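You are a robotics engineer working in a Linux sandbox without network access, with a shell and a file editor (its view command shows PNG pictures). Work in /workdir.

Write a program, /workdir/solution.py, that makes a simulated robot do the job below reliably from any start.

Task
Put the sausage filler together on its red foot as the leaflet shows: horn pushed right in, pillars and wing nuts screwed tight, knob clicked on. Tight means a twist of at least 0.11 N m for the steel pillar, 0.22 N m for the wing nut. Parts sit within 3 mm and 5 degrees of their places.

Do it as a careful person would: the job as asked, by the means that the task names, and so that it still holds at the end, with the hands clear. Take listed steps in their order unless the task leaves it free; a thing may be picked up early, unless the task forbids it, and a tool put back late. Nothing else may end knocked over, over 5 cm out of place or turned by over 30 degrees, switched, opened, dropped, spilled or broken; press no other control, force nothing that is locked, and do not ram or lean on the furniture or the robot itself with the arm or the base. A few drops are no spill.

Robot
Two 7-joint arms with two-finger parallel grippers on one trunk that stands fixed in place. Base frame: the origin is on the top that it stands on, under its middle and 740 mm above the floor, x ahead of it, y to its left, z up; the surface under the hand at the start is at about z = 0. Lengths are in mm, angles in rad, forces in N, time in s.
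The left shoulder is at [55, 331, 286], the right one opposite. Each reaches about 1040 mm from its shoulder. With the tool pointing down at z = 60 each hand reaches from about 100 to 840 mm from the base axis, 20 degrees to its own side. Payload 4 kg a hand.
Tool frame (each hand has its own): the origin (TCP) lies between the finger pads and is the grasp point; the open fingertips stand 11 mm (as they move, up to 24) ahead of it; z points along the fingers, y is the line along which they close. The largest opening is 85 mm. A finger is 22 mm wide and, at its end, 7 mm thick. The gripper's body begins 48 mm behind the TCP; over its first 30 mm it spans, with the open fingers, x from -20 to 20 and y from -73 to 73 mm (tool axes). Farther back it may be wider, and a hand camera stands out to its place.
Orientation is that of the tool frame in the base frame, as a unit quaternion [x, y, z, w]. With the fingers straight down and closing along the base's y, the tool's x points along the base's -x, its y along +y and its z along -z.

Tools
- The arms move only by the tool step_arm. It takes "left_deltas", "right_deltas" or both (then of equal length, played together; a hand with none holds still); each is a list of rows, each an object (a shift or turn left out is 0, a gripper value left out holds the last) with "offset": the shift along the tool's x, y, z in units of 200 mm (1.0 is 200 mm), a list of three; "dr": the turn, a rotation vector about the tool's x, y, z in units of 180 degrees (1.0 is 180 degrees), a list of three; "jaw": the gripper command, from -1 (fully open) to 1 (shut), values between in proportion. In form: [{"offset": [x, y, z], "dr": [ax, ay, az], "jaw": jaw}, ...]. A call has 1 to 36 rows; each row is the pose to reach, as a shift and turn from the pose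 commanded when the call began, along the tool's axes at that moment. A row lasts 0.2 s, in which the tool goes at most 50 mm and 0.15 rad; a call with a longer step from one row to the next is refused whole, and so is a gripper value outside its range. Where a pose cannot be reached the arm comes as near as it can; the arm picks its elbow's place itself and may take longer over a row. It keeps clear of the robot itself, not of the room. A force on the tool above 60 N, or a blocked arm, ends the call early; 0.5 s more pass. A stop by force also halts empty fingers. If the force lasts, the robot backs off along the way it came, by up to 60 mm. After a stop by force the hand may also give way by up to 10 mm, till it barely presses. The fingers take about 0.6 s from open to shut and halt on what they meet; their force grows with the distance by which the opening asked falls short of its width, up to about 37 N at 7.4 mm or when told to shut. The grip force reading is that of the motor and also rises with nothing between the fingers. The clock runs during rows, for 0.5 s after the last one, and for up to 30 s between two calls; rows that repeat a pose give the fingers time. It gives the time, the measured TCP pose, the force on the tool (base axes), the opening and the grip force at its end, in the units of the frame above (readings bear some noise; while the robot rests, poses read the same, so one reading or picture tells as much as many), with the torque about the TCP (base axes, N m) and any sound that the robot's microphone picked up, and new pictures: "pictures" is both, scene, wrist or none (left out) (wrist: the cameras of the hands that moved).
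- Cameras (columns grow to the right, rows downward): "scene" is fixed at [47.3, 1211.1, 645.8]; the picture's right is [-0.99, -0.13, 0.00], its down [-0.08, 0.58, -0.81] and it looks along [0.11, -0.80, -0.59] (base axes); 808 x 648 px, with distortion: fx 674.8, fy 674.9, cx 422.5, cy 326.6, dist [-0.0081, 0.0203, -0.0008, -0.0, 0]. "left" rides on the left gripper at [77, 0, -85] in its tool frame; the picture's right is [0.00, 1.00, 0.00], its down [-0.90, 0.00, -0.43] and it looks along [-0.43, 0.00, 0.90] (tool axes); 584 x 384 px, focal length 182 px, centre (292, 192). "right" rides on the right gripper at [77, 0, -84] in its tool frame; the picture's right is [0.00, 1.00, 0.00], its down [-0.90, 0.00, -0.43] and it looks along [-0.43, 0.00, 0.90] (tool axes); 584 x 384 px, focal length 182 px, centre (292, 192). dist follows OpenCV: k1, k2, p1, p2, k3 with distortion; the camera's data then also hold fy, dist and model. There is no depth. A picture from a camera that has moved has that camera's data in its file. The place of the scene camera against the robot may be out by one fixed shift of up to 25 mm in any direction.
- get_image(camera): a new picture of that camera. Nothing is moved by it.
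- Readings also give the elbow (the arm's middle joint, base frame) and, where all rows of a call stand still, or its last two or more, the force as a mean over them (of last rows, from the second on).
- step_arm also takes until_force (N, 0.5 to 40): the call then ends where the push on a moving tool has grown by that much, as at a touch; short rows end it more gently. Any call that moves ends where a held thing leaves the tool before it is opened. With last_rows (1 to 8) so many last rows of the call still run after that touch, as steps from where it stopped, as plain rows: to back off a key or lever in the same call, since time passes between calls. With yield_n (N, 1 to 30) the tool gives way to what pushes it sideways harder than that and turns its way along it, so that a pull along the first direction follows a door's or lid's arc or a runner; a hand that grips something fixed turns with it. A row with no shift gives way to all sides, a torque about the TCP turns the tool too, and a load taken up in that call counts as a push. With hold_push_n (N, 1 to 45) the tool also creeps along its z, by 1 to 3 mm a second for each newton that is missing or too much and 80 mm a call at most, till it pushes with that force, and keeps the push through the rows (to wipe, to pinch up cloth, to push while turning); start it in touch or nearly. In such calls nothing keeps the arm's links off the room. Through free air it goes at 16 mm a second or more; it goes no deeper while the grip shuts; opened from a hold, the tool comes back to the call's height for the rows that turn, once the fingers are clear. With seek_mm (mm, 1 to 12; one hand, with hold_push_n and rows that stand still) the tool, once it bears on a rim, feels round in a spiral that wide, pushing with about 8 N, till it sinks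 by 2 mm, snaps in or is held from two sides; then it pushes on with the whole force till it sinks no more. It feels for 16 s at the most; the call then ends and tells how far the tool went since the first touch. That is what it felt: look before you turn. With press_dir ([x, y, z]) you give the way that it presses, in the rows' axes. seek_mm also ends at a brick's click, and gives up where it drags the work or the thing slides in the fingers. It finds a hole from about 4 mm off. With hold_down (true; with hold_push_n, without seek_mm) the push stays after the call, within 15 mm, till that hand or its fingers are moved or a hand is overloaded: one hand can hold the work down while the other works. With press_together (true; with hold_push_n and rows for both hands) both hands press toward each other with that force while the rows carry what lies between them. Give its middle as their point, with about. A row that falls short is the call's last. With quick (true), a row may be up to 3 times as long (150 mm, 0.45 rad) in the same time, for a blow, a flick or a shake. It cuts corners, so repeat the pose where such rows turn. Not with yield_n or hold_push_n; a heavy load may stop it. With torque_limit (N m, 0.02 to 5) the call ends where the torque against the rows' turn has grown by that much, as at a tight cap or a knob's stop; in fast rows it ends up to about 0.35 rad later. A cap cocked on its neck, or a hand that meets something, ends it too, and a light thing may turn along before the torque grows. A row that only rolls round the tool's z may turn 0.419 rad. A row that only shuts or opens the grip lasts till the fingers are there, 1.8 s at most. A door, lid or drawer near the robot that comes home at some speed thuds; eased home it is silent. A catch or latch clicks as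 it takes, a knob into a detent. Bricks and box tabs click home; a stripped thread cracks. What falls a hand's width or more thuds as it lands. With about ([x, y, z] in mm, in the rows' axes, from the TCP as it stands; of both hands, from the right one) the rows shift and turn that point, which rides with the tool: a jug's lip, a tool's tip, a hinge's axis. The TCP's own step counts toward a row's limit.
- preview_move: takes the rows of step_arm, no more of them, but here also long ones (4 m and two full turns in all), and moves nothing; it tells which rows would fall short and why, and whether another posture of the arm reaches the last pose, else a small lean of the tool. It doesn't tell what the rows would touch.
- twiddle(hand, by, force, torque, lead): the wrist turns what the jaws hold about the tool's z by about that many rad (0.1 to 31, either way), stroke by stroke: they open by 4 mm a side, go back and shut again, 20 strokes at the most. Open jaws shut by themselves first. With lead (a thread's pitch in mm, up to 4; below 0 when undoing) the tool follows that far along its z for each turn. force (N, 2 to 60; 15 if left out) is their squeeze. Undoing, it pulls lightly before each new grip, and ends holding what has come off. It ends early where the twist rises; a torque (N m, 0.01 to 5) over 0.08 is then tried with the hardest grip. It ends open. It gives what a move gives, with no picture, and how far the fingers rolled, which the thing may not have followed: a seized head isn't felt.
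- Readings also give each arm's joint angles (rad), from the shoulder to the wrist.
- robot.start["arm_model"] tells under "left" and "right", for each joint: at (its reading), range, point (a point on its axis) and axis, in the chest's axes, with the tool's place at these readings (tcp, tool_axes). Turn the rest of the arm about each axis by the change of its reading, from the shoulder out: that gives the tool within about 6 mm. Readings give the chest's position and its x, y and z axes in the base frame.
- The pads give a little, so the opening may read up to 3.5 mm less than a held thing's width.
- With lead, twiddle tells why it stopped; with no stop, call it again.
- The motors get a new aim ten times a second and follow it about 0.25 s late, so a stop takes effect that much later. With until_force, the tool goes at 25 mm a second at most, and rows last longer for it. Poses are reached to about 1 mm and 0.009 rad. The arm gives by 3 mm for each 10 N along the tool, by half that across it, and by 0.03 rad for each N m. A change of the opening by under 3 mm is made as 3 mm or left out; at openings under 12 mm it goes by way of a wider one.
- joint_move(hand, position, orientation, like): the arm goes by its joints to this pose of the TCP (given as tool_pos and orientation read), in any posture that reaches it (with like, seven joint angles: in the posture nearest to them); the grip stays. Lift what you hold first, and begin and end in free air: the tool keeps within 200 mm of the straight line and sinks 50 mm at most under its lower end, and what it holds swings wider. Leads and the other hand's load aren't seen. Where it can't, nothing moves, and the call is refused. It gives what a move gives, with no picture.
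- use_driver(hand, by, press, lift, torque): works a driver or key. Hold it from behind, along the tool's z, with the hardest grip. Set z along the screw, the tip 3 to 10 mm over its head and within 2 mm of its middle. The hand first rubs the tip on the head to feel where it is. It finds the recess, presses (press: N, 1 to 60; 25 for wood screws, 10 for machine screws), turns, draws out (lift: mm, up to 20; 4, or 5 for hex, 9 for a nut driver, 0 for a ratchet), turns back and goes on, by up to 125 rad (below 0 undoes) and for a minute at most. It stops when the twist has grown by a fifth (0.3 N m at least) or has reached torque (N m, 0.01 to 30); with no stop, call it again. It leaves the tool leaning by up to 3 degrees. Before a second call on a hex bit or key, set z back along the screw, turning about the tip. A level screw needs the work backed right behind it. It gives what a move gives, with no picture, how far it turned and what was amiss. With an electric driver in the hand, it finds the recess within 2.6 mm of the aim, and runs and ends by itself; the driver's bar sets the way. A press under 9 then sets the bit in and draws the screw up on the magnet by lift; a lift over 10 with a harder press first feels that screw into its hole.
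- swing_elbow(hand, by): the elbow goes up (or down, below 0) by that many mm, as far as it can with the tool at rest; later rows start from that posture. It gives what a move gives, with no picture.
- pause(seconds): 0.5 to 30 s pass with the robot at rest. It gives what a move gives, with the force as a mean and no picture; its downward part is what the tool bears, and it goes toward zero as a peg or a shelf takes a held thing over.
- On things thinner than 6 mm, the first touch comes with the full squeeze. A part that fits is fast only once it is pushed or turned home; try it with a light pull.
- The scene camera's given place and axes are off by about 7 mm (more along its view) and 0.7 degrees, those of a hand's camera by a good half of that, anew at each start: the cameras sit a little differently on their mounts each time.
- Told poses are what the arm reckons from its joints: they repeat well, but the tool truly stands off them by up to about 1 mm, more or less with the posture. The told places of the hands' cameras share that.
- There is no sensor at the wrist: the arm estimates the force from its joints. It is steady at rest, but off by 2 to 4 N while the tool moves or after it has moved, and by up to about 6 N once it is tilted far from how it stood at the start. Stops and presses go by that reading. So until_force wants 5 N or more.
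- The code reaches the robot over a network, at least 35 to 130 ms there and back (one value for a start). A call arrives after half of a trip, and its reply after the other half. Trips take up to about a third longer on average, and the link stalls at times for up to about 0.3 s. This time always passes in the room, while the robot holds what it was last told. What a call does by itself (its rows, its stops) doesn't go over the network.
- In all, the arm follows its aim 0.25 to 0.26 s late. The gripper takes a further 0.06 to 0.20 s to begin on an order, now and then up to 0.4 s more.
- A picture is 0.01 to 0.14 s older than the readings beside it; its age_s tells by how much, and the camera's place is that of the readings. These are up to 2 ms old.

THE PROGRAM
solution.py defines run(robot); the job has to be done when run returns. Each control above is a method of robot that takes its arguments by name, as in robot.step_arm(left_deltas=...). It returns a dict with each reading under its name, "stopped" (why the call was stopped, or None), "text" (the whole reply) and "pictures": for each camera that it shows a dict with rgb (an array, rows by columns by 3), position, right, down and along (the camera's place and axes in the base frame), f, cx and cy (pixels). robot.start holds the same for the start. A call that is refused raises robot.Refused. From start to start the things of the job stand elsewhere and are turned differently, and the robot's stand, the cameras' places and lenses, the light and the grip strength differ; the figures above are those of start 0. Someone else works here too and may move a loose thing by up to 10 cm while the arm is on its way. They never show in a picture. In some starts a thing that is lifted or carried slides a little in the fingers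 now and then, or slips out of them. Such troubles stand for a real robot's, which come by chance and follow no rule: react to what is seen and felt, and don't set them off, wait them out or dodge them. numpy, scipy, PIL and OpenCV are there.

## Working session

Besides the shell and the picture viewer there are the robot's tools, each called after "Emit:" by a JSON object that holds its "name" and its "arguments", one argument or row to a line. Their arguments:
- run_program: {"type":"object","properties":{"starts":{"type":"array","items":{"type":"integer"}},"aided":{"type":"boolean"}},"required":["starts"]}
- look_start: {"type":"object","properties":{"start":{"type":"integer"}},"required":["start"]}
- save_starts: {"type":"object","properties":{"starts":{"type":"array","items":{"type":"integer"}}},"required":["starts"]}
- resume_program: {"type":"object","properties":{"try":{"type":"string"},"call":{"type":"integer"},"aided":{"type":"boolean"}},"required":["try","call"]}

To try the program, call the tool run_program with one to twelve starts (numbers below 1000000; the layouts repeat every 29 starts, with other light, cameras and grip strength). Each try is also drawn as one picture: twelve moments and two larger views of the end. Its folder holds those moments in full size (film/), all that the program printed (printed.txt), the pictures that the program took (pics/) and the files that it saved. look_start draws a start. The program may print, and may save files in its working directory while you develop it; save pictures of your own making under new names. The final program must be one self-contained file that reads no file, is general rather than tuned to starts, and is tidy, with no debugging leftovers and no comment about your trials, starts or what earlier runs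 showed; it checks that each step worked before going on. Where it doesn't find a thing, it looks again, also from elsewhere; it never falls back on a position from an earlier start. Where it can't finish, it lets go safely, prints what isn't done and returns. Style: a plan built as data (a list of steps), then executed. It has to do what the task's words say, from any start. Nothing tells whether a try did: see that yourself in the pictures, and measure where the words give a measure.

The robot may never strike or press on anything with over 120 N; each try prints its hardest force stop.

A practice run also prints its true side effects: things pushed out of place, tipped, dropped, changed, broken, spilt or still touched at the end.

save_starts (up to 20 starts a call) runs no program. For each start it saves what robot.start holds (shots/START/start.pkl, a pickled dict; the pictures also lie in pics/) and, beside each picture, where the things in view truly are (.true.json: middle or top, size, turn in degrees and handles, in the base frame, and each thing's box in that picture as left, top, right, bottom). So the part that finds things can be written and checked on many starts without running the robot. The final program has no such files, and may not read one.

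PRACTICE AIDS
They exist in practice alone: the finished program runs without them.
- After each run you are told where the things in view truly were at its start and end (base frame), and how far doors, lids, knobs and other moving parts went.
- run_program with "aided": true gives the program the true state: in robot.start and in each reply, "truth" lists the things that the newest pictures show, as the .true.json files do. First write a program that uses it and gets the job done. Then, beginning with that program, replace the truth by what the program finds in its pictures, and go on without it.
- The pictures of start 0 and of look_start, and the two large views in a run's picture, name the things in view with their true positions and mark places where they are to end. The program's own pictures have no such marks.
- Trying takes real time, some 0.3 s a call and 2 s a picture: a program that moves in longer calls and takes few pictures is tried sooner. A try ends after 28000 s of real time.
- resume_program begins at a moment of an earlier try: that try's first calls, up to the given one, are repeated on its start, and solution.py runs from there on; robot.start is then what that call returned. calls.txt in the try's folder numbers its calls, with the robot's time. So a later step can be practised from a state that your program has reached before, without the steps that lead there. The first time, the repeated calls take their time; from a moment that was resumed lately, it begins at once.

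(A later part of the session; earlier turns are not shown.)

```bash
cd /workdir
grep -n "STEP\|DROP\|## \|> take\|# search\|seek_on\|# truth\|confirm nut\|confirm knob\|confirm ring" runs/074_start321/spy.txt | cut -c1-250 | head -150
```

```text
1:   ## horn: done
2:   ## pillar: done
3:   ## pillar: done
4:   # =========== STEP 3 ring at spy call 0
5:   # > take ring left tilt 0 fits True [ 300.7  -291.28    0.  ]->[ 310.4  -130.01   55.  ]
9:   # confirm ring n=1 LOST 0.08 err [ 29.7  -76.28  -8.  ] yaw 30.0/-163.0 tilt 0.0/164 z0 [-3.0, 27.0]
10:   ## ring: the ring is not where it was
32:   # search ring (array([ 271., -215.,   12.]), 'err [-0.32 -0.26 -0.25] yaw 0.5/-163.0 tilt 14.9/164 z0 [-3.0, 27.0]')
33:   # truth {'name': 'orange seal ring', 'centre': [271.0, -215.0, 12.0], 'size': [60.0, 60.0, 8.0], 'yaw': -163.0, 'tilt': 164, 'foot_top_z': [-3.0, 27.0]}
34:   # > take ring left tilt 0 fits True [ 271.32 -214.46    7.89]->[ 310.4  -130.01   55.  ]
44:   # confirm ring n=1 sup=0.77 moved [0.6  0.76 0.  ] err [ 0.27  0.5  -0.25] yaw 44.8/-163.0 tilt 14.9/164 z0 [-3.0, 27.0]
50:   # confirm ring n=1 sup=0.75 moved [-0.1  -0.32  0.  ] err [ 0.18  0.18 -0.25] yaw 44.8/-163.0 tilt 14.9/164 z0 [-3.0, 27.0]
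58:   # DROP ring [ 293.93 -131.64   90.  ]
92:   # search ring LOST
93:   # search buffer (array([ 429., -111.,    7.]), 'err [-0.58  0.37  0.  ] yaw -0.0/143.0 tilt 0.0/0 z0 [0.0, 14.0]')
94:   # seek_on_seat ring LOST
96:   # search ring LOST
98:   # search ring (array([267., -62.,  13.]), 'err [-0.15  0.18 -0.08] yaw -0.9/-126.0 tilt 17.7/19 z0 [-2.0, 28.0]')
99:   # truth {'name': 'orange seal ring', 'centre': [267.0, -62.0, 13.0], 'size': [60.0, 60.0, 8.0], 'yaw': -126.0, 'tilt': 19, 'foot_top_z': [-2.0, 28.0]}
100:   ## ring: the ring is not to be felt on the spigot
113:   # confirm ring n=4 sup=0.72 moved [0.11 0.05 0.  ] err [-0.04  0.23 -0.08] yaw -0.9/-126.0 tilt 17.7/19 z0 [-2.0, 28.0]
116:   # truth {'name': 'orange seal ring', 'centre': [267.0, -62.0, 13.0], 'size': [60.0, 60.0, 8.0], 'yaw': -126.0, 'tilt': 19, 'foot_top_z': [-2.0, 28.0]}
117:   # > take ring right tilt 0 fits True [268.05 -62.32   9.11]->[ 310.4  -130.01   55.  ]
126:   # confirm ring n=1 sup=0.72 moved [-0.75 -0.56  0.  ] err [-0.78 -0.33 -0.08] yaw 150.4/-126.0 tilt 17.7/19 z0 [-2.0, 28.0]
132:   # confirm ring n=1 sup=0.69 moved [-0.07  0.05  0.  ] err [-0.85 -0.28 -0.08] yaw 150.4/-126.0 tilt 17.7/19 z0 [-2.0, 28.0]
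177:   ## ring: done
178:   # =========== STEP 4 barrel at spy call 109
179:   # > take barrel right tilt 30 fits True [ 160.76 -393.99    0.  ]->[ 310.4  -130.01   63.  ]
223:   ## barrel: done
224:   # =========== STEP 5 piston at spy call 136
225:   # > take piston right tilt 0 fits True [ 391.16 -196.96    0.  ]->[ 310.4  -130.01   75.  ]
271:   ## piston: done
272:   # =========== STEP 6 crossbar at spy call 161
273:   # > take crossbar right tilt 7 fits True [ 85.99 117.34   0.  ]->[ 310.4  -130.01  154.  ]
292:   # DROP crossbar [ 310.91 -107.74  222.  ]
295:   ## crossbar: test drop
312:   # search crossbar (array([390., -39.,   7.]), 'err [-0.75 -0.09  0.  ] yaw 81.0/81.0 tilt 0.0/180 z0 [0.0, 14.0]')
313:   # truth {'name': 'red crossbar', 'centre': [391.0, -39.0, 7.0], 'size': [156.0, 28.0, 14.0], 'yaw': 81.0, 'tilt': 180, 'foot_top_z': [0.0, 14.0]}
314:   # > take crossbar left tilt 0 fits True [390.25 -39.09   0.  ]->[ 310.4  -130.01  154.  ]
360:   ## crossbar: done
361:   # =========== STEP 7 nut at spy call 215
362:   # > take nut right tilt 0 fits True [401.59 146.49   0.  ]->[ 310.29 -192.01  168.  ]
370:   # confirm nut n=1 sup=0.73 moved [-1.   -0.51  0.  ] err [-1.41 -1.02 -0.75] yaw -139.2/-139.0 tilt 0.0/0 z0 [0.0, 21.0]
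376:   # confirm nut n=1 LOST 0.05 err [ 46.59 -45.02  -0.75] yaw -139.2/-146.0 tilt 0.0/0 z0 [0.0, 21.0]
377:   ## nut: the nut is not where it was
393:   # search nut (array([353., 191.,  10.]), 'err [-0.62 -0.3  -0.75] yaw 33.7/-146.0 tilt 0.0/0 z0 [0.0, 21.0]')
394:   # truth {'name': 'wing nut', 'centre': [223.0, 109.0, 11.0], 'size': [38.0, 18.0, 21.0], 'yaw': -56.0, 'tilt': 0, 'foot_top_z': [0.0, 21.0]}
395:   # truth {'name': 'wing nut', 'centre': [354.0, 191.0, 11.0], 'size': [38.0, 18.0, 21.0], 'yaw': -146.0, 'tilt': 0, 'foot_top_z': [0.0, 21.0]}
396:   # > take nut right tilt 0 fits True [223.43 109.25   0.  ]->[ 310.29 -192.01  168.  ]
401:   # confirm nut n=1 sup=0.72 moved [-0.61 -0.15  0.  ] err [-0.18  0.1  -0.75] yaw 124.2/-56.0 tilt 0.0/0 z0 [0.0, 21.0]
407:   # confirm nut n=1 sup=0.66 moved [0.37 0.48 0.  ] err [ 0.19  0.59 -0.75] yaw 124.3/-56.0 tilt 0.0/0 z0 [0.0, 21.0]
416:   # DROP nut [ 338.85 -197.92  189.4 ]
419:   ## nut: test drop
437:   # search nut (array([ 378., -350.,    9.]), 'err [-0.81  0.55  1.1 ] yaw 155.4/-28.0 tilt 90.0/90 z0 [-7.0, 23.0]')
438:   # truth {'name': 'wing nut', 'centre': [379.0, -351.0, 8.0], 'size': [38.0, 18.0, 21.0], 'yaw': -28.0, 'tilt': 90, 'foot_top_z': [-7.0, 23.0]}
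439:   # truth {'name': 'wing nut', 'centre': [354.0, 191.0, 11.0], 'size': [38.0, 18.0, 21.0], 'yaw': -146.0, 'tilt': 0, 'foot_top_z': [0.0, 21.0]}
440:   # > take nut left tilt 15 fits False [353.38 190.7    0.  ]->[370.    69.99   0.  ]
448:   # confirm nut n=1 sup=0.59 moved [0.71 0.57 0.  ] err [ 0.08  0.27 -0.75] yaw 33.8/-146.0 tilt 0.0/0 z0 [0.0, 21.0]
454:   # confirm nut n=1 sup=0.67 moved [-0.22  0.6   0.  ] err [-0.13  0.86 -0.75] yaw 33.6/-146.0 tilt 0.0/0 z0 [0.0, 21.0]
476:   # > take nut left tilt 0 fits True [370.    69.99   0.  ]->[ 310.29 -192.01  168.  ]
481:   # confirm nut n=1 sup=0.73 moved [ 0.93 -0.45  0.  ] err [-0.07  0.54 -0.75] yaw 29.9/-150.0 tilt 0.0/0 z0 [0.0, 21.0]
487:   # confirm nut n=1 sup=0.61 moved [ 0.38 -0.04  0.  ] err [ 0.3   0.5  -0.75] yaw 29.5/-150.0 tilt 0.0/0 z0 [0.0, 21.0]
495:   # DROP nut [ 322.63 -185.63  189.4 ]
498:   ## nut: test drop
516:   # search nut (array([ 468., -342.,    9.]), 'err [-1.31  0.85  1.1 ] yaw -33.2/-33.0 tilt 90.0/90 z0 [-7.0, 23.0]')
517:   # truth {'name': 'wing nut', 'centre': [379.0, -351.0, 8.0], 'size': [38.0, 18.0, 21.0], 'yaw': -28.0, 'tilt': 90, 'foot_top_z': [-7.0, 23.0]}
518:   # truth {'name': 'wing nut', 'centre': [469.0, -343.0, 8.0], 'size': [38.0, 18.0, 21.0], 'yaw': -33.0, 'tilt': 90, 'foot_top_z': [-7.0, 23.0]}
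519:   # > take nut left tilt 45 fits False [ 373.93 -359.77    9.1 ]->[ 440.   -230.01    0.  ]
524:   # confirm nut n=1 sup=0.47 moved [1.12 0.78 0.  ] err [0.32 1.33 1.1 ] yaw 155.5/-28.0 tilt 90.0/90 z0 [-7.0, 23.0]
530:   # confirm nut n=1 sup=0.36 moved [0.47 0.06 0.  ] err [0.79 1.39 1.1 ] yaw 153.8/-28.0 tilt 90.0/90 z0 [-7.0, 23.0]
535:   ## nut: the grip on the nut reads 0.0 mm
553:   # confirm nut n=4 sup=0.55 moved [ 0.32 -0.87  0.  ] err [-0.99 -0.02  1.1 ] yaw -31.9/-33.0 tilt 90.0/90 z0 [-7.0, 23.0]
555:   # search nut (array([ 383., -351.,    9.]), 'err [0.41 0.66 1.1 ] yaw 134.2/-47.0 tilt 90.0/125 z0 [-6.0, 21.0]')
556:   # truth {'name': 'wing nut', 'centre': [383.0, -352.0, 8.0], 'size': [38.0, 18.0, 21.0], 'yaw': -47.0, 'tilt': 125, 'foot_top_z': [-6.0, 21.0]}
557:   # truth {'name': 'wing nut', 'centre': [469.0, -343.0, 8.0], 'size': [38.0, 18.0, 21.0], 'yaw': -33.0, 'tilt': 90, 'foot_top_z': [-7.0, 23.0]}
558:   # > take nut right tilt 60 fits False [ 473.43 -334.31    9.1 ]->[ 440.   -240.01    0.  ]
562:   # confirm nut n=1 sup=0.52 moved [ 0.14 -0.66  0.  ] err [-0.85 -0.68  1.1 ] yaw -25.6/-33.0 tilt 90.0/90 z0 [-7.0, 23.0]
568:   # confirm nut n=1 sup=0.37 moved [ 0.21 -0.78  0.  ] err [-0.64 -1.46  1.1 ] yaw -30.7/-33.0 tilt 90.0/90 z0 [-7.0, 23.0]
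573:   ## nut: the grip on the nut reads 24.1 mm
588:   # confirm nut n=4 sup=0.48 moved [ 0.07 -0.82  0.  ] err [ 0.48 -0.15  1.1 ] yaw 133.3/-47.0 tilt 90.0/125 z0 [-6.0, 21.0]
589:   # confirm knob n=4 sup=0.78 moved [0.69 0.36 0.  ] err [ 0.23 -0.31 -0.5 ] yaw -0.0/80.0 tilt 0.0/0 z0 [0.0, 33.0]
591:   # search nut (array([ 466., -347.,    9.]), 'err [ 0.08 -0.61  1.1 ] yaw -44.9/-45.0 tilt 90.0/125 z0 [-6.0, 21.0]')
592:   # truth {'name': 'wing nut', 'centre': [383.0, -352.0, 8.0], 'size': [38.0, 18.0, 21.0], 'yaw': -47.0, 'tilt': 125, 'foot_top_z': [-6.0, 21.0]}
593:   # truth {'name': 'wing nut', 'centre': [466.0, -346.0, 8.0], 'size': [38.0, 18.0, 21.0], 'yaw': -45.0, 'tilt': 125, 'foot_top_z': [-6.0, 21.0]}
594:   # > take nut right tilt 30 fits False [ 473.32 -339.35    9.1 ]->[ 440.   -240.01    0.  ]
598:   # confirm nut n=1 sup=0.50 moved [-0.32  0.06  0.  ] err [-0.24 -0.54  1.1 ] yaw -45.1/-45.0 tilt 90.0/125 z0 [-6.0, 21.0]
604:   # confirm nut n=1 sup=0.43 moved [-0.4  -0.31  0.  ] err [-0.64 -0.86  1.1 ] yaw -45.2/-45.0 tilt 90.0/125 z0 [-6.0, 21.0]
628:   # > take nut right tilt 0 fits True [ 440.   -240.01    0.  ]->[ 310.29 -192.01  168.  ]
633:   # confirm nut n=1 sup=0.69 moved [-0.59  5.84  0.  ] err [-1.59 -0.17 -0.75] yaw 1.2/2.0 tilt 0.0/0 z0 [0.0, 21.0]
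639:   # confirm nut n=1 sup=0.72 moved [-0.2   0.14  0.  ] err [-1.79 -0.04 -0.75] yaw 1.9/2.0 tilt 0.0/0 z0 [0.0, 21.0]
697:   # search nut LOST
698:   # seek_on_seat nut (array([ 310., -192.,  185.]), np.float64(0.67), 'err [-0.44 -0.21  1.02] yaw 52.7/-127.0 tilt 0.3/0 z0 [173.0, 194.0]')
699:   # truth {'name': 'wing nut', 'centre': [383.0, -352.0, 8.0], 'size': [38.0, 18.0, 21.0], 'yaw': -47.0, 'tilt': 125, 'foot_top_z': [-6.0, 21.0]}
700:   # truth {'name': 'wing nut', 'centre': [310.0, -192.0, 184.0], 'size': [38.0, 18.0, 21.0], 'yaw': -127.0, 'tilt': 0, 'foot_top_z': [173.0, 194.0]}
701:   ## nut: done
702:   # =========== STEP 8 nut at spy call 419
703:   # > take nut right tilt 60 fits False [ 376.02 -359.18    9.1 ]->[400.    19.99   0.  ]
708:   # confirm nut n=1 sup=0.50 moved [0.1  1.11 0.  ] err [0.58 0.96 1.1 ] yaw 133.0/-47.0 tilt 90.0/125 z0 [-6.0, 21.0]
714:   # confirm nut n=1 sup=0.35 moved [-0.25  0.16  0.  ] err [0.33 1.12 1.1 ] yaw 128.5/-47.0 tilt 90.0/125 z0 [-6.0, 21.0]
719:   ## nut: the grip on the nut reads 26.0 mm
734:   # confirm knob n=4 sup=0.75 moved [-0.46  0.13  0.  ] err [-0.23 -0.19 -0.5 ] yaw -0.0/80.0 tilt 0.0/0 z0 [0.0, 33.0]
736:   # search nut (array([ 375., -351.,   10.]), 'err [-2.66 -2.1   2.25] yaw -31.7/-38.0 tilt 180.0/125 z0 [-6.0, 21.0]')
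737:   # truth {'name': 'wing nut', 'centre': [378.0, -349.0, 8.0], 'size': [38.0, 18.0, 21.0], 'yaw': -38.0, 'tilt': 125, 'foot_top_z': [-6.0, 21.0]}
738:   # truth {'name': 'wing nut', 'centre': [310.0, -192.0, 184.0], 'size': [38.0, 18.0, 21.0], 'yaw': -127.0, 'tilt': 0, 'foot_top_z': [173.0, 194.0]}
739:   # > take nut left tilt 135 fits False [ 375.34 -351.1    20.5 ]->[ 440.   -249.76    9.1 ]
746:   # confirm nut n=1 sup=0.40 moved [4.94 5.21 0.  ] err [2.29 3.1  2.25] yaw -31.9/-38.0 tilt 180.0/125 z0 [-6.0, 21.0]
752:   # confirm nut n=1 sup=0.33 moved [-0.02 -0.98  0.  ] err [2.26 2.12 2.25] yaw -29.9/-38.0 tilt 180.0/125 z0 [-6.0, 21.0]
757:   ## nut: the grip on the nut reads 0.0 mm
776:   # search nut (array([ 379., -363.,    9.]), 'err [0.81 0.4  1.1 ] yaw 107.9/-71.0 tilt 90.0/125 z0 [-6.0, 21.0]')
777:   # truth {'name': 'wing nut', 'centre': [378.0, -363.0, 8.0], 'size': [38.0, 18.0, 21.0], 'yaw': -71.0, 'tilt': 125, 'foot_top_z': [-6.0, 21.0]}
778:   # truth {'name': 'wing nut', 'centre': [310.0, -192.0, 184.0], 'size': [38.0, 18.0, 21.0], 'yaw': -127.0, 'tilt': 0, 'foot_top_z': [173.0, 194.0]}
779:   # > take nut right tilt 60 fits False [ 369.05 -365.75    9.1 ]->[400.    19.99   0.  ]
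783:   # confirm nut n=1 sup=0.50 moved [0.95 0.28 0.  ] err [1.75 0.68 1.1 ] yaw 108.5/-71.0 tilt 90.0/125 z0 [-6.0, 21.0]
789:   # confirm nut n=1 sup=0.34 moved [-0.2   0.54  0.  ] err [1.55 1.22 1.1 ] yaw 103.8/-71.0 tilt 90.0/125 z0 [-6.0, 21.0]
794:   ## nut: the part slipped out of the fingers
810:   # search nut (array([ 364., -367.,   22.]), 'err [-2.5  -1.6  14.25] yaw 106.5/-79.0 tilt 0.0/125 z0 [-6.0, 21.0]')
811:   # truth {'name': 'wing nut', 'centre': [367.0, -365.0, 8.0], 'size': [38.0, 18.0, 21.0], 'yaw': -79.0, 'tilt': 125, 'foot_top_z': [-6.0, 21.0]}
812:   # truth {'name': 'wing nut', 'centre': [310.0, -192.0, 184.0], 'size': [38.0, 18.0, 21.0], 'yaw': -127.0, 'tilt': 0, 'foot_top_z': [173.0, 194.0]}
813:   # > take nut right tilt 0 fits True [ 364.5 -366.6   12. ]->[310.51 -68.01 168.  ]
816:   # confirm nut n=1 sup=0.43 moved [-3.38  3.78  0.  ] err [-5.88  2.19 14.25] yaw 102.0/-79.0 tilt 0.0/125 z0 [-6.0, 21.0]
822:   # confirm nut n=1 sup=0.33 moved [-0.18  3.35  0.  ] err [-6.06  5.54 14.25] yaw 101.5/-79.0 tilt 0.0/125 z0 [-6.0, 21.0]
827:   ## nut: the grip on the nut reads 0.0 mm
843:   # search nut (array([ 367., -364.,    9.]), 'err [0.4  0.62 1.1 ] yaw 102.6/-79.0 tilt 90.0/125 z0 [-6.0, 21.0]')
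844:   # truth {'name': 'wing nut', 'centre': [367.0, -365.0, 8.0], 'size': [38.0, 18.0, 21.0], 'yaw': -79.0, 'tilt': 125, 'foot_top_z': [-6.0, 21.0]}
845:   # truth {'name': 'wing nut', 'centre': [310.0, -192.0, 184.0], 'size': [38.0, 18.0, 21.0], 'yaw': -127.0, 'tilt': 0, 'foot_top_z': [173.0, 194.0]}
846:   # > take nut right tilt 60 fits False [ 357.4  -366.63    9.1 ]->[400.    19.99   0.  ]
850:   # confirm nut n=1 sup=0.48 moved [0.79 0.7  0.  ] err [1.19 1.31 1.1 ] yaw 103.1/-79.0 tilt 90.0/125 z0 [-6.0, 21.0]
856:   # confirm nut n=1 sup=0.35 moved [ 0.61 -0.32  0.  ] err [1.8 1.  1.1] yaw 102.3/-79.0 tilt 90.0/125 z0 [-6.0, 21.0]
861:   ## nut: the grip on the nut reads 0.0 mm
877:   # search nut (array([ 357., -367.,    9.]), 'err [0.78 0.91 1.1 ] yaw 105.0/-75.0 tilt 90.0/125 z0 [-6.0, 21.0]')
878:   # truth {'name': 'wing nut', 'centre': [356.0, -368.0, 8.0], 'size': [38.0, 18.0, 21.0], 'yaw': -75.0, 'tilt': 125, 'foot_top_z': [-6.0, 21.0]}
879:   # truth {'name': 'wing nut', 'centre': [310.0, -192.0, 184.0], 'size': [38.0, 18.0, 21.0], 'yaw': -127.0, 'tilt': 0, 'foot_top_z': [173.0, 194.0]}
880:   # > take nut right tilt 60 fits False [ 346.88 -369.75    9.1 ]->[400.    19.99   0.  ]
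884:   # confirm nut n=1 sup=0.52 moved [0.85 0.55 0.  ] err [1.62 1.46 1.1 ] yaw 104.0/-75.0 tilt 90.0/125 z0 [-6.0, 21.0]
890:   # confirm nut n=1 sup=0.34 moved [ 0.14 -0.42  0.  ] err [1.77 1.04 1.1 ] yaw 108.6/-75.0 tilt 90.0/125 z0 [-6.0, 21.0]
895:   ## nut: the grip on the nut reads 0.0 mm
911:   # search nut (array([ 347., -371.,    9.]), 'err [0.03 0.07 1.1 ] yaw 113.4/-67.0 tilt 90.0/125 z0 [-6.0, 21.0]')
912:   # truth {'name': 'wing nut', 'centre': [347.0, -371.0, 8.0], 'size': [38.0, 18.0, 21.0], 'yaw': -67.0, 'tilt': 125, 'foot_top_z': [-6.0, 21.0]}
913:   # truth {'name': 'wing nut', 'centre': [310.0, -192.0, 184.0], 'size': [38.0, 18.0, 21.0], 'yaw': -127.0, 'tilt': 0, 'foot_top_z': [173.0, 194.0]}
914:   # > take nut right tilt 45 fits False [ 337.62 -375.      9.1 ]->[400.    19.99   0.  ]
918:   # confirm nut n=1 sup=0.45 moved [0.85 0.47 0.  ] err [0.88 0.54 1.1 ] yaw 112.4/-67.0 tilt 90.0/125 z0 [-6.0, 21.0]
924:   # confirm nut n=1 sup=0.31 moved [-1.33 -0.7   0.  ] err [-0.45 -0.16  1.1 ] yaw 114.3/-67.0 tilt 90.0/125 z0 [-6.0, 21.0]
947:   ## nut: the nut did not come down as meant
964:   # search nut (array([394.,  23.,  10.]), 'err [-0.63  0.03 -0.75] yaw 55.7/-124.0 tilt 0.0/0 z0 [0.0, 21.0]')
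965:   # truth {'name': 'wing nut', 'centre': [395.0, 23.0, 11.0], 'size': [38.0, 18.0, 21.0], 'yaw': -124.0, 'tilt': 0, 'foot_top_z': [0.0, 21.0]}
966:   # truth {'name': 'wing nut', 'centre': [310.0, -192.0, 184.0], 'size': [38.0, 18.0, 21.0], 'yaw': -127.0, 'tilt': 0, 'foot_top_z': [173.0, 194.0]}
967:   # > take nut left tilt 0 fits True [394.37  23.03   0.  ]->[310.51 -68.01 168.  ]
975:   # confirm nut n=1 sup=0.69 moved [0.05 0.12 0.  ] err [-0.58  0.15 -0.75] yaw -124.9/-124.0 tilt 0.0/0 z0 [0.0, 21.0]
981:   # confirm nut n=1 sup=0.75 moved [ 0.2  -0.56  0.  ] err [-0.38 -0.41 -0.75] yaw -124.9/-124.0 tilt 0.0/0 z0 [0.0, 21.0]
989:   # DROP nut [322.34 -60.31 189.4 ]
```

```bash
cd /workdir && wc -l src/*.py
```

```text
   19 src/00_head.py
  188 src/10_geometry.py
  141 src/20_parts.py
   38 src/25_hand.py
  165 src/30_vision.py
  118 src/35_search.py
  178 src/40_arm.py
   44 src/50_room.py
  143 src/55_bench.py
  194 src/60_moves.py
   73 src/65_airway.py
  497 src/70_job.py
   42 src/90_plan.py
 1840 total
```

```bash
cd /workdir && cat src/20_parts.py && cat src/90_plan.py
```

```text
# ------------------------------------------------------------------ the kit

STUD_SPAN = 62.0
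SOCKET_FACE, SOCKET_HEIGHT = -62.0, 34.0
BOSS_TOP, STUD_TOP, SHOULDER, SPIGOT_TOP = 30.0, 37.5, 55.0, 75.0
BLOCK_TOP, PIN_TOP = 16.0, 26.0


def wing(side):
    outline = [(7.3, 1.8), (18.8, 8.4), (18.8, 20.5), (12.5, 20.5), (7.3, 10)]
    return Solid(*[np.array([(side * x, y, z) for x, z in outline]) for y in (-1.8, 1.8)])


FOOT = Shape(
    box((-46, 46), (-87.7, 87.7), (0, 9.5)),
    rod(34, 9.5, SHOULDER, outlined=False),
    rod(25.9, SHOULDER, SPIGOT_TOP - 2),
    hole(9, SPIGOT_TOP),
    rod(15, SOCKET_FACE, -30, at=(0, SOCKET_HEIGHT), along=X),
    *[rod(12, 9.5, BOSS_TOP, at=(0, y), outlined=False) for y in (-STUD_SPAN, STUD_SPAN)],
    *[rod(3.8, BOSS_TOP, STUD_TOP, at=(0, y), sides=16) for y in (-STUD_SPAN, STUD_SPAN)],
    *[rod(6, 9.5, 14, at=(x, y), sides=6) for x in (-33, 33) for y in (-75, 75)])
HORN = Shape(rod(5.7, -51, 1.5, 8.2, at=(0, 12.5), along=X),
             rod(14.6, 1.5, 27, sides=6, at=(0, 12.5), along=X),
             rod(9.1, 27, 51, at=(0, 12.5), along=X))
PILLAR = Shape(rod(9.7, 0, 10), rod(7.6, 10, 93), rod(9.9, 93, 123.3, sides=6),
               rod(3.8, 123.3, 144.4, sides=16))
BLOCK = Shape(box((-60, 60), (-30, 30), (0, BLOCK_TOP)),
              *[rod(3.8, BLOCK_TOP, PIN_TOP, at=(x, 0), sides=8, outlined=False) for x in (-30, 30)])
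RING = Shape(rod(30, 0, 8), hole(26.3, 8))
BARREL = Shape(rod(29, 0, 90), hole(26, 90))
PISTON = Shape(rod(25.6, 0, 14), rod(6, 14, 132, sides=16))
CROSSBAR = Shape(box((-78, 78), (-14, 14), (0, 14)), hole(6.6, 14),
                 *[hole(4.5, 14, at=(x, 0), sides=16) for x in (-STUD_SPAN, STUD_SPAN)])
NUT = Shape(rod(9.1, 0, 10), hole(4.2, 10, sides=16), wing(1), wing(-1), spacing=1.5)
BUFFER = Shape(rod(13, 0, 14), hole(7.4, 14))
KNOB = Shape(rod(13.8, 0, 20.5), rod(21, 20.5, 30), rod(21, 30, 33, 16), smooth=True)

ROUND = 24

# A way to lie: the turn from upright, the height at which the outline shows best, what it stands on.
Rest = namedtuple("Rest", "tilt level floor", defaults=[0.0])


class Pinch(namedtuple("Pinch", "point bite width lean squeeze yaw", defaults=[-1.0, 0.0, 0.0])):
    """A way to grip: the point between the pads, how far the fingertips pass it, the width there, the
    most that the tool may lean when it fits the part (below 0: the grip is only for righting the part),
    the opening asked for, and the turn from closing along y."""


@dataclass(frozen=True, eq=False)
class Kind:
    """A kind of thing. Its tint is how it stands out from the table: lighter, redder, yellower."""

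    name: str
    shape: Shape
    tint: tuple
    symmetry: int
    rests: tuple
    pinches: tuple = ()

    def resting(self, rest):
        """Its pose when it lies that way with its middle over the origin."""
        R = turn(rest.tilt)
        lowest = (self.shape.corners @ R[2]).min()
        return Pose(np.r_[-(R @ self.shape.middle)[:2], rest.floor - lowest], R)

    def settled(self, pose):
        """The pose out of the table, and rolled so that its y is level where that makes no difference."""
        if self.symmetry > 2 and not pose.stands:
            pose = pose @ upright(0, 0, 0, np.arctan2(-pose.R[2, 1], -pose.R[2, 0]))
        return pose.moved(max(0, -pose.apply(self.shape.corners)[:, 2].min()) * Z)

    def is_round(self, pose):
        return self.symmetry == ROUND and pose.stands

    def alike(self, pose):
        """The poses that cannot be told from this one and leave the same side down."""
        return spun(pose, self.symmetry if pose.stands else 1)


RED, ORANGE, BRASS, WOOD = (0, 0.94, -0.29), (0.2, 0.3, 0.35), (0.1, -0.12, 0.48), (0.3, -0.14, 0)
WHITE, STEEL, DARK = (0.65, -0.5, -0.6), (0.3, -0.4, -0.5), (-0.6, -0.15, -0.3)
UP, OVER = 0 * Y, PI / 2 * Y

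KINDS = {kind.name: kind for kind in [
    Kind("foot", FOOT, RED, 1, (Rest(UP, 16),)),
    Kind("block", BLOCK, WOOD, 2, (Rest(UP, 16),)),
    Kind("horn", HORN, WHITE, 1, (Rest(UP, 12),), (Pinch((13, 0, 12.5), 10, 28.9, 1), Pinch((-22, 0, 12.5), 6, 15))),
    Kind("pillar", PILLAR, STEEL, 6, (Rest(UP, 120), Rest(UP, 136, BLOCK_TOP), Rest(OVER, 10)),
         (Pinch((0, 0, 108), 24, 17.5, 0), Pinch((0, 0, 76), 6, 15.2), Pinch((0, 0, 34), 6, 15.2))),
    Kind("ring", RING, ORANGE, ROUND, (Rest(UP, 6),), (Pinch((0, 27.1, 4), 0.5, 5.3, 0),)),
    Kind("barrel", BARREL, STEEL, ROUND, (Rest(UP, 88), Rest(OVER, 30)),
         (Pinch((0, 0, 72), 8, 57.3, 1), Pinch((0, 0, 30), 8, 57.3))),
    Kind("piston", PISTON, WHITE, ROUND, (Rest(UP, 12), Rest(1.735 * Y, 20)),
         (Pinch((0, 0, 116), 20, 12, 1), Pinch((0, 0, 50), 10, 12))),
    Kind("crossbar", CROSSBAR, RED, 2, (Rest(UP, 12), Rest(PI / 2 * X, 26)),
         (Pinch((0, 0, 7), 5, 28.1, 1), Pinch((40, 0, 7), 5, 28.1))),
    Kind("nut", NUT, BRASS, 2, (Rest(UP, 12), Rest(PI / 2 * X, 10), Rest(PI * X, 16)),
         (Pinch((0, 0, 15), 4, 3.9, 0), Pinch((0, 0, 6), 4, 18.2), Pinch((0, 0, 14), 6, 37.6, yaw=PI / 2),
          Pinch((0, 0, 9), 4, 37.6, yaw=PI / 2))),
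    Kind("buffer", BUFFER, DARK, ROUND, (Rest(UP, 12), Rest(OVER, 13)),
         (Pinch((0, 0, 7), 5, 23.5, 0.6, squeeze=21),)),
    Kind("knob", KNOB, WOOD, ROUND, (Rest(UP, 28), Rest(PI * Y, 14), Rest(1.17 * Y, 20)),
         (Pinch((0, 0, 24.5), 7.5, 42.1, 0.6),))]}


@dataclass(eq=False)
class Part:
    """A thing on the table, where it was last seen."""

    kind: Kind
    pose: Pose = None
    lost: bool = True
    fitted: bool = False

    @property
    def middle(self):
        return self.pose.apply(self.kind.shape.middle)

    @property
    def thing(self):
        return self.kind.shape, self.pose

    def lookalikes(self, propped):
        """Poses much like this from above: slid along and end for end if it lies, raised or tipped if it's propped."""
        pose, middle = self.pose, self.kind.shape.middle
        if pose.stands:
            return [pose] + propped * [pose.nudged(np.r_[10 * Z, tilt], middle) for tilt in (0 * Z, *ring_of(0.5, 6))]
        return [end.moved(along * end.R[:, 2] * (1, 1, 0) + lift * Z)
                for end in (pose, pose.nudged(np.r_[0 * Z, PI * Z], middle))
                for along in range(-24, 25, 8) for lift in (0, 10)[:1 + propped]]

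    def holds(self, other):
        """Whether the other thing lies within this one, with its middle and a good share of its edges."""
        points = (self.pose.inverse() @ other.pose).apply([other.kind.shape.middle, *other.kind.shape.points])
        middle, *edges = self.kind.shape.holds(points, 6 if self.kind.pinches else 0)
        return middle and np.mean(edges) > 0.3

    def distance(self, point):
        return length((self.middle - point)[:2])
# ------------------------------------------------------------------ the plan

Step = namedtuple("Step", [
    "kind", "seat",  # the kind of part, and its seat on the foot
    "entry",  # how far out it is lined up
    "proud",  # how far out it may stop when it has gone in
    "secure",  # what makes it fast
    "threaded",
    "ways",  # in how many positions round its axis it may go on, if not in all that look alike
    "drop",  # how far out the hand has to let go
    "force",  # the push that feels it in
    "snug",  # from how far out it may need a firmer push
    "shown",  # how well its outline must show there, so as not to take the bare seat's for it
    "out"], defaults=[None, False, 0, 0, 6, 0, FAIRLY_SEEN, Z])

PLAN = [
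    Step("horn", upright(-89, 0, 21.5), 34, 3, force=8, out=-X),
    Step("pillar", upright(0, -STUD_SPAN, BOSS_TOP), 15, 6, Job.tighten_pillar, threaded=True, ways=ROUND),
    Step("pillar", upright(0, STUD_SPAN, BOSS_TOP), 15, 6, Job.tighten_pillar, threaded=True, ways=ROUND),
    Step("ring", upright(0, 0, SHOULDER, PI / 4), 27, 19.5, Job.press_ring, ways=4, drop=17, shown=0.5),
    Step("barrel", upright(0, 0, 63), 20, 8.5, force=9),
    Step("piston", upright(0, 0, SPIGOT_TOP), 86, 15),
    Step("crossbar", upright(0, 0, 154, PI / 2), 60, 12),
    Step("nut", upright(0, -STUD_SPAN, 168), 14, 12, Job.tighten_nut, threaded=True, ways=ROUND),
    Step("nut", upright(0, STUD_SPAN, 168), 14, 12, Job.tighten_nut, threaded=True, ways=ROUND),
    Step("buffer", upright(0, 0, 168), 46, 10, snug=32),
    Step("knob", upright(0, 0, 193), 21, 9, Job.press_knob),
]


def run(robot):
    job, left = Job(robot, PLAN), list(PLAN)
    try:
        job.get_bearings()
        while left:
            job.do(left[0])
            print(f"{left.pop(0).kind}: done")
    except Trouble as trouble:
        print(f"Stopped, as {trouble}. Not done: {', '.join(step.kind for step in left)}.")
    job.withdraw()
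    for doubt in job.doubts:
        print(f"Perhaps not done: {doubt}.")
```

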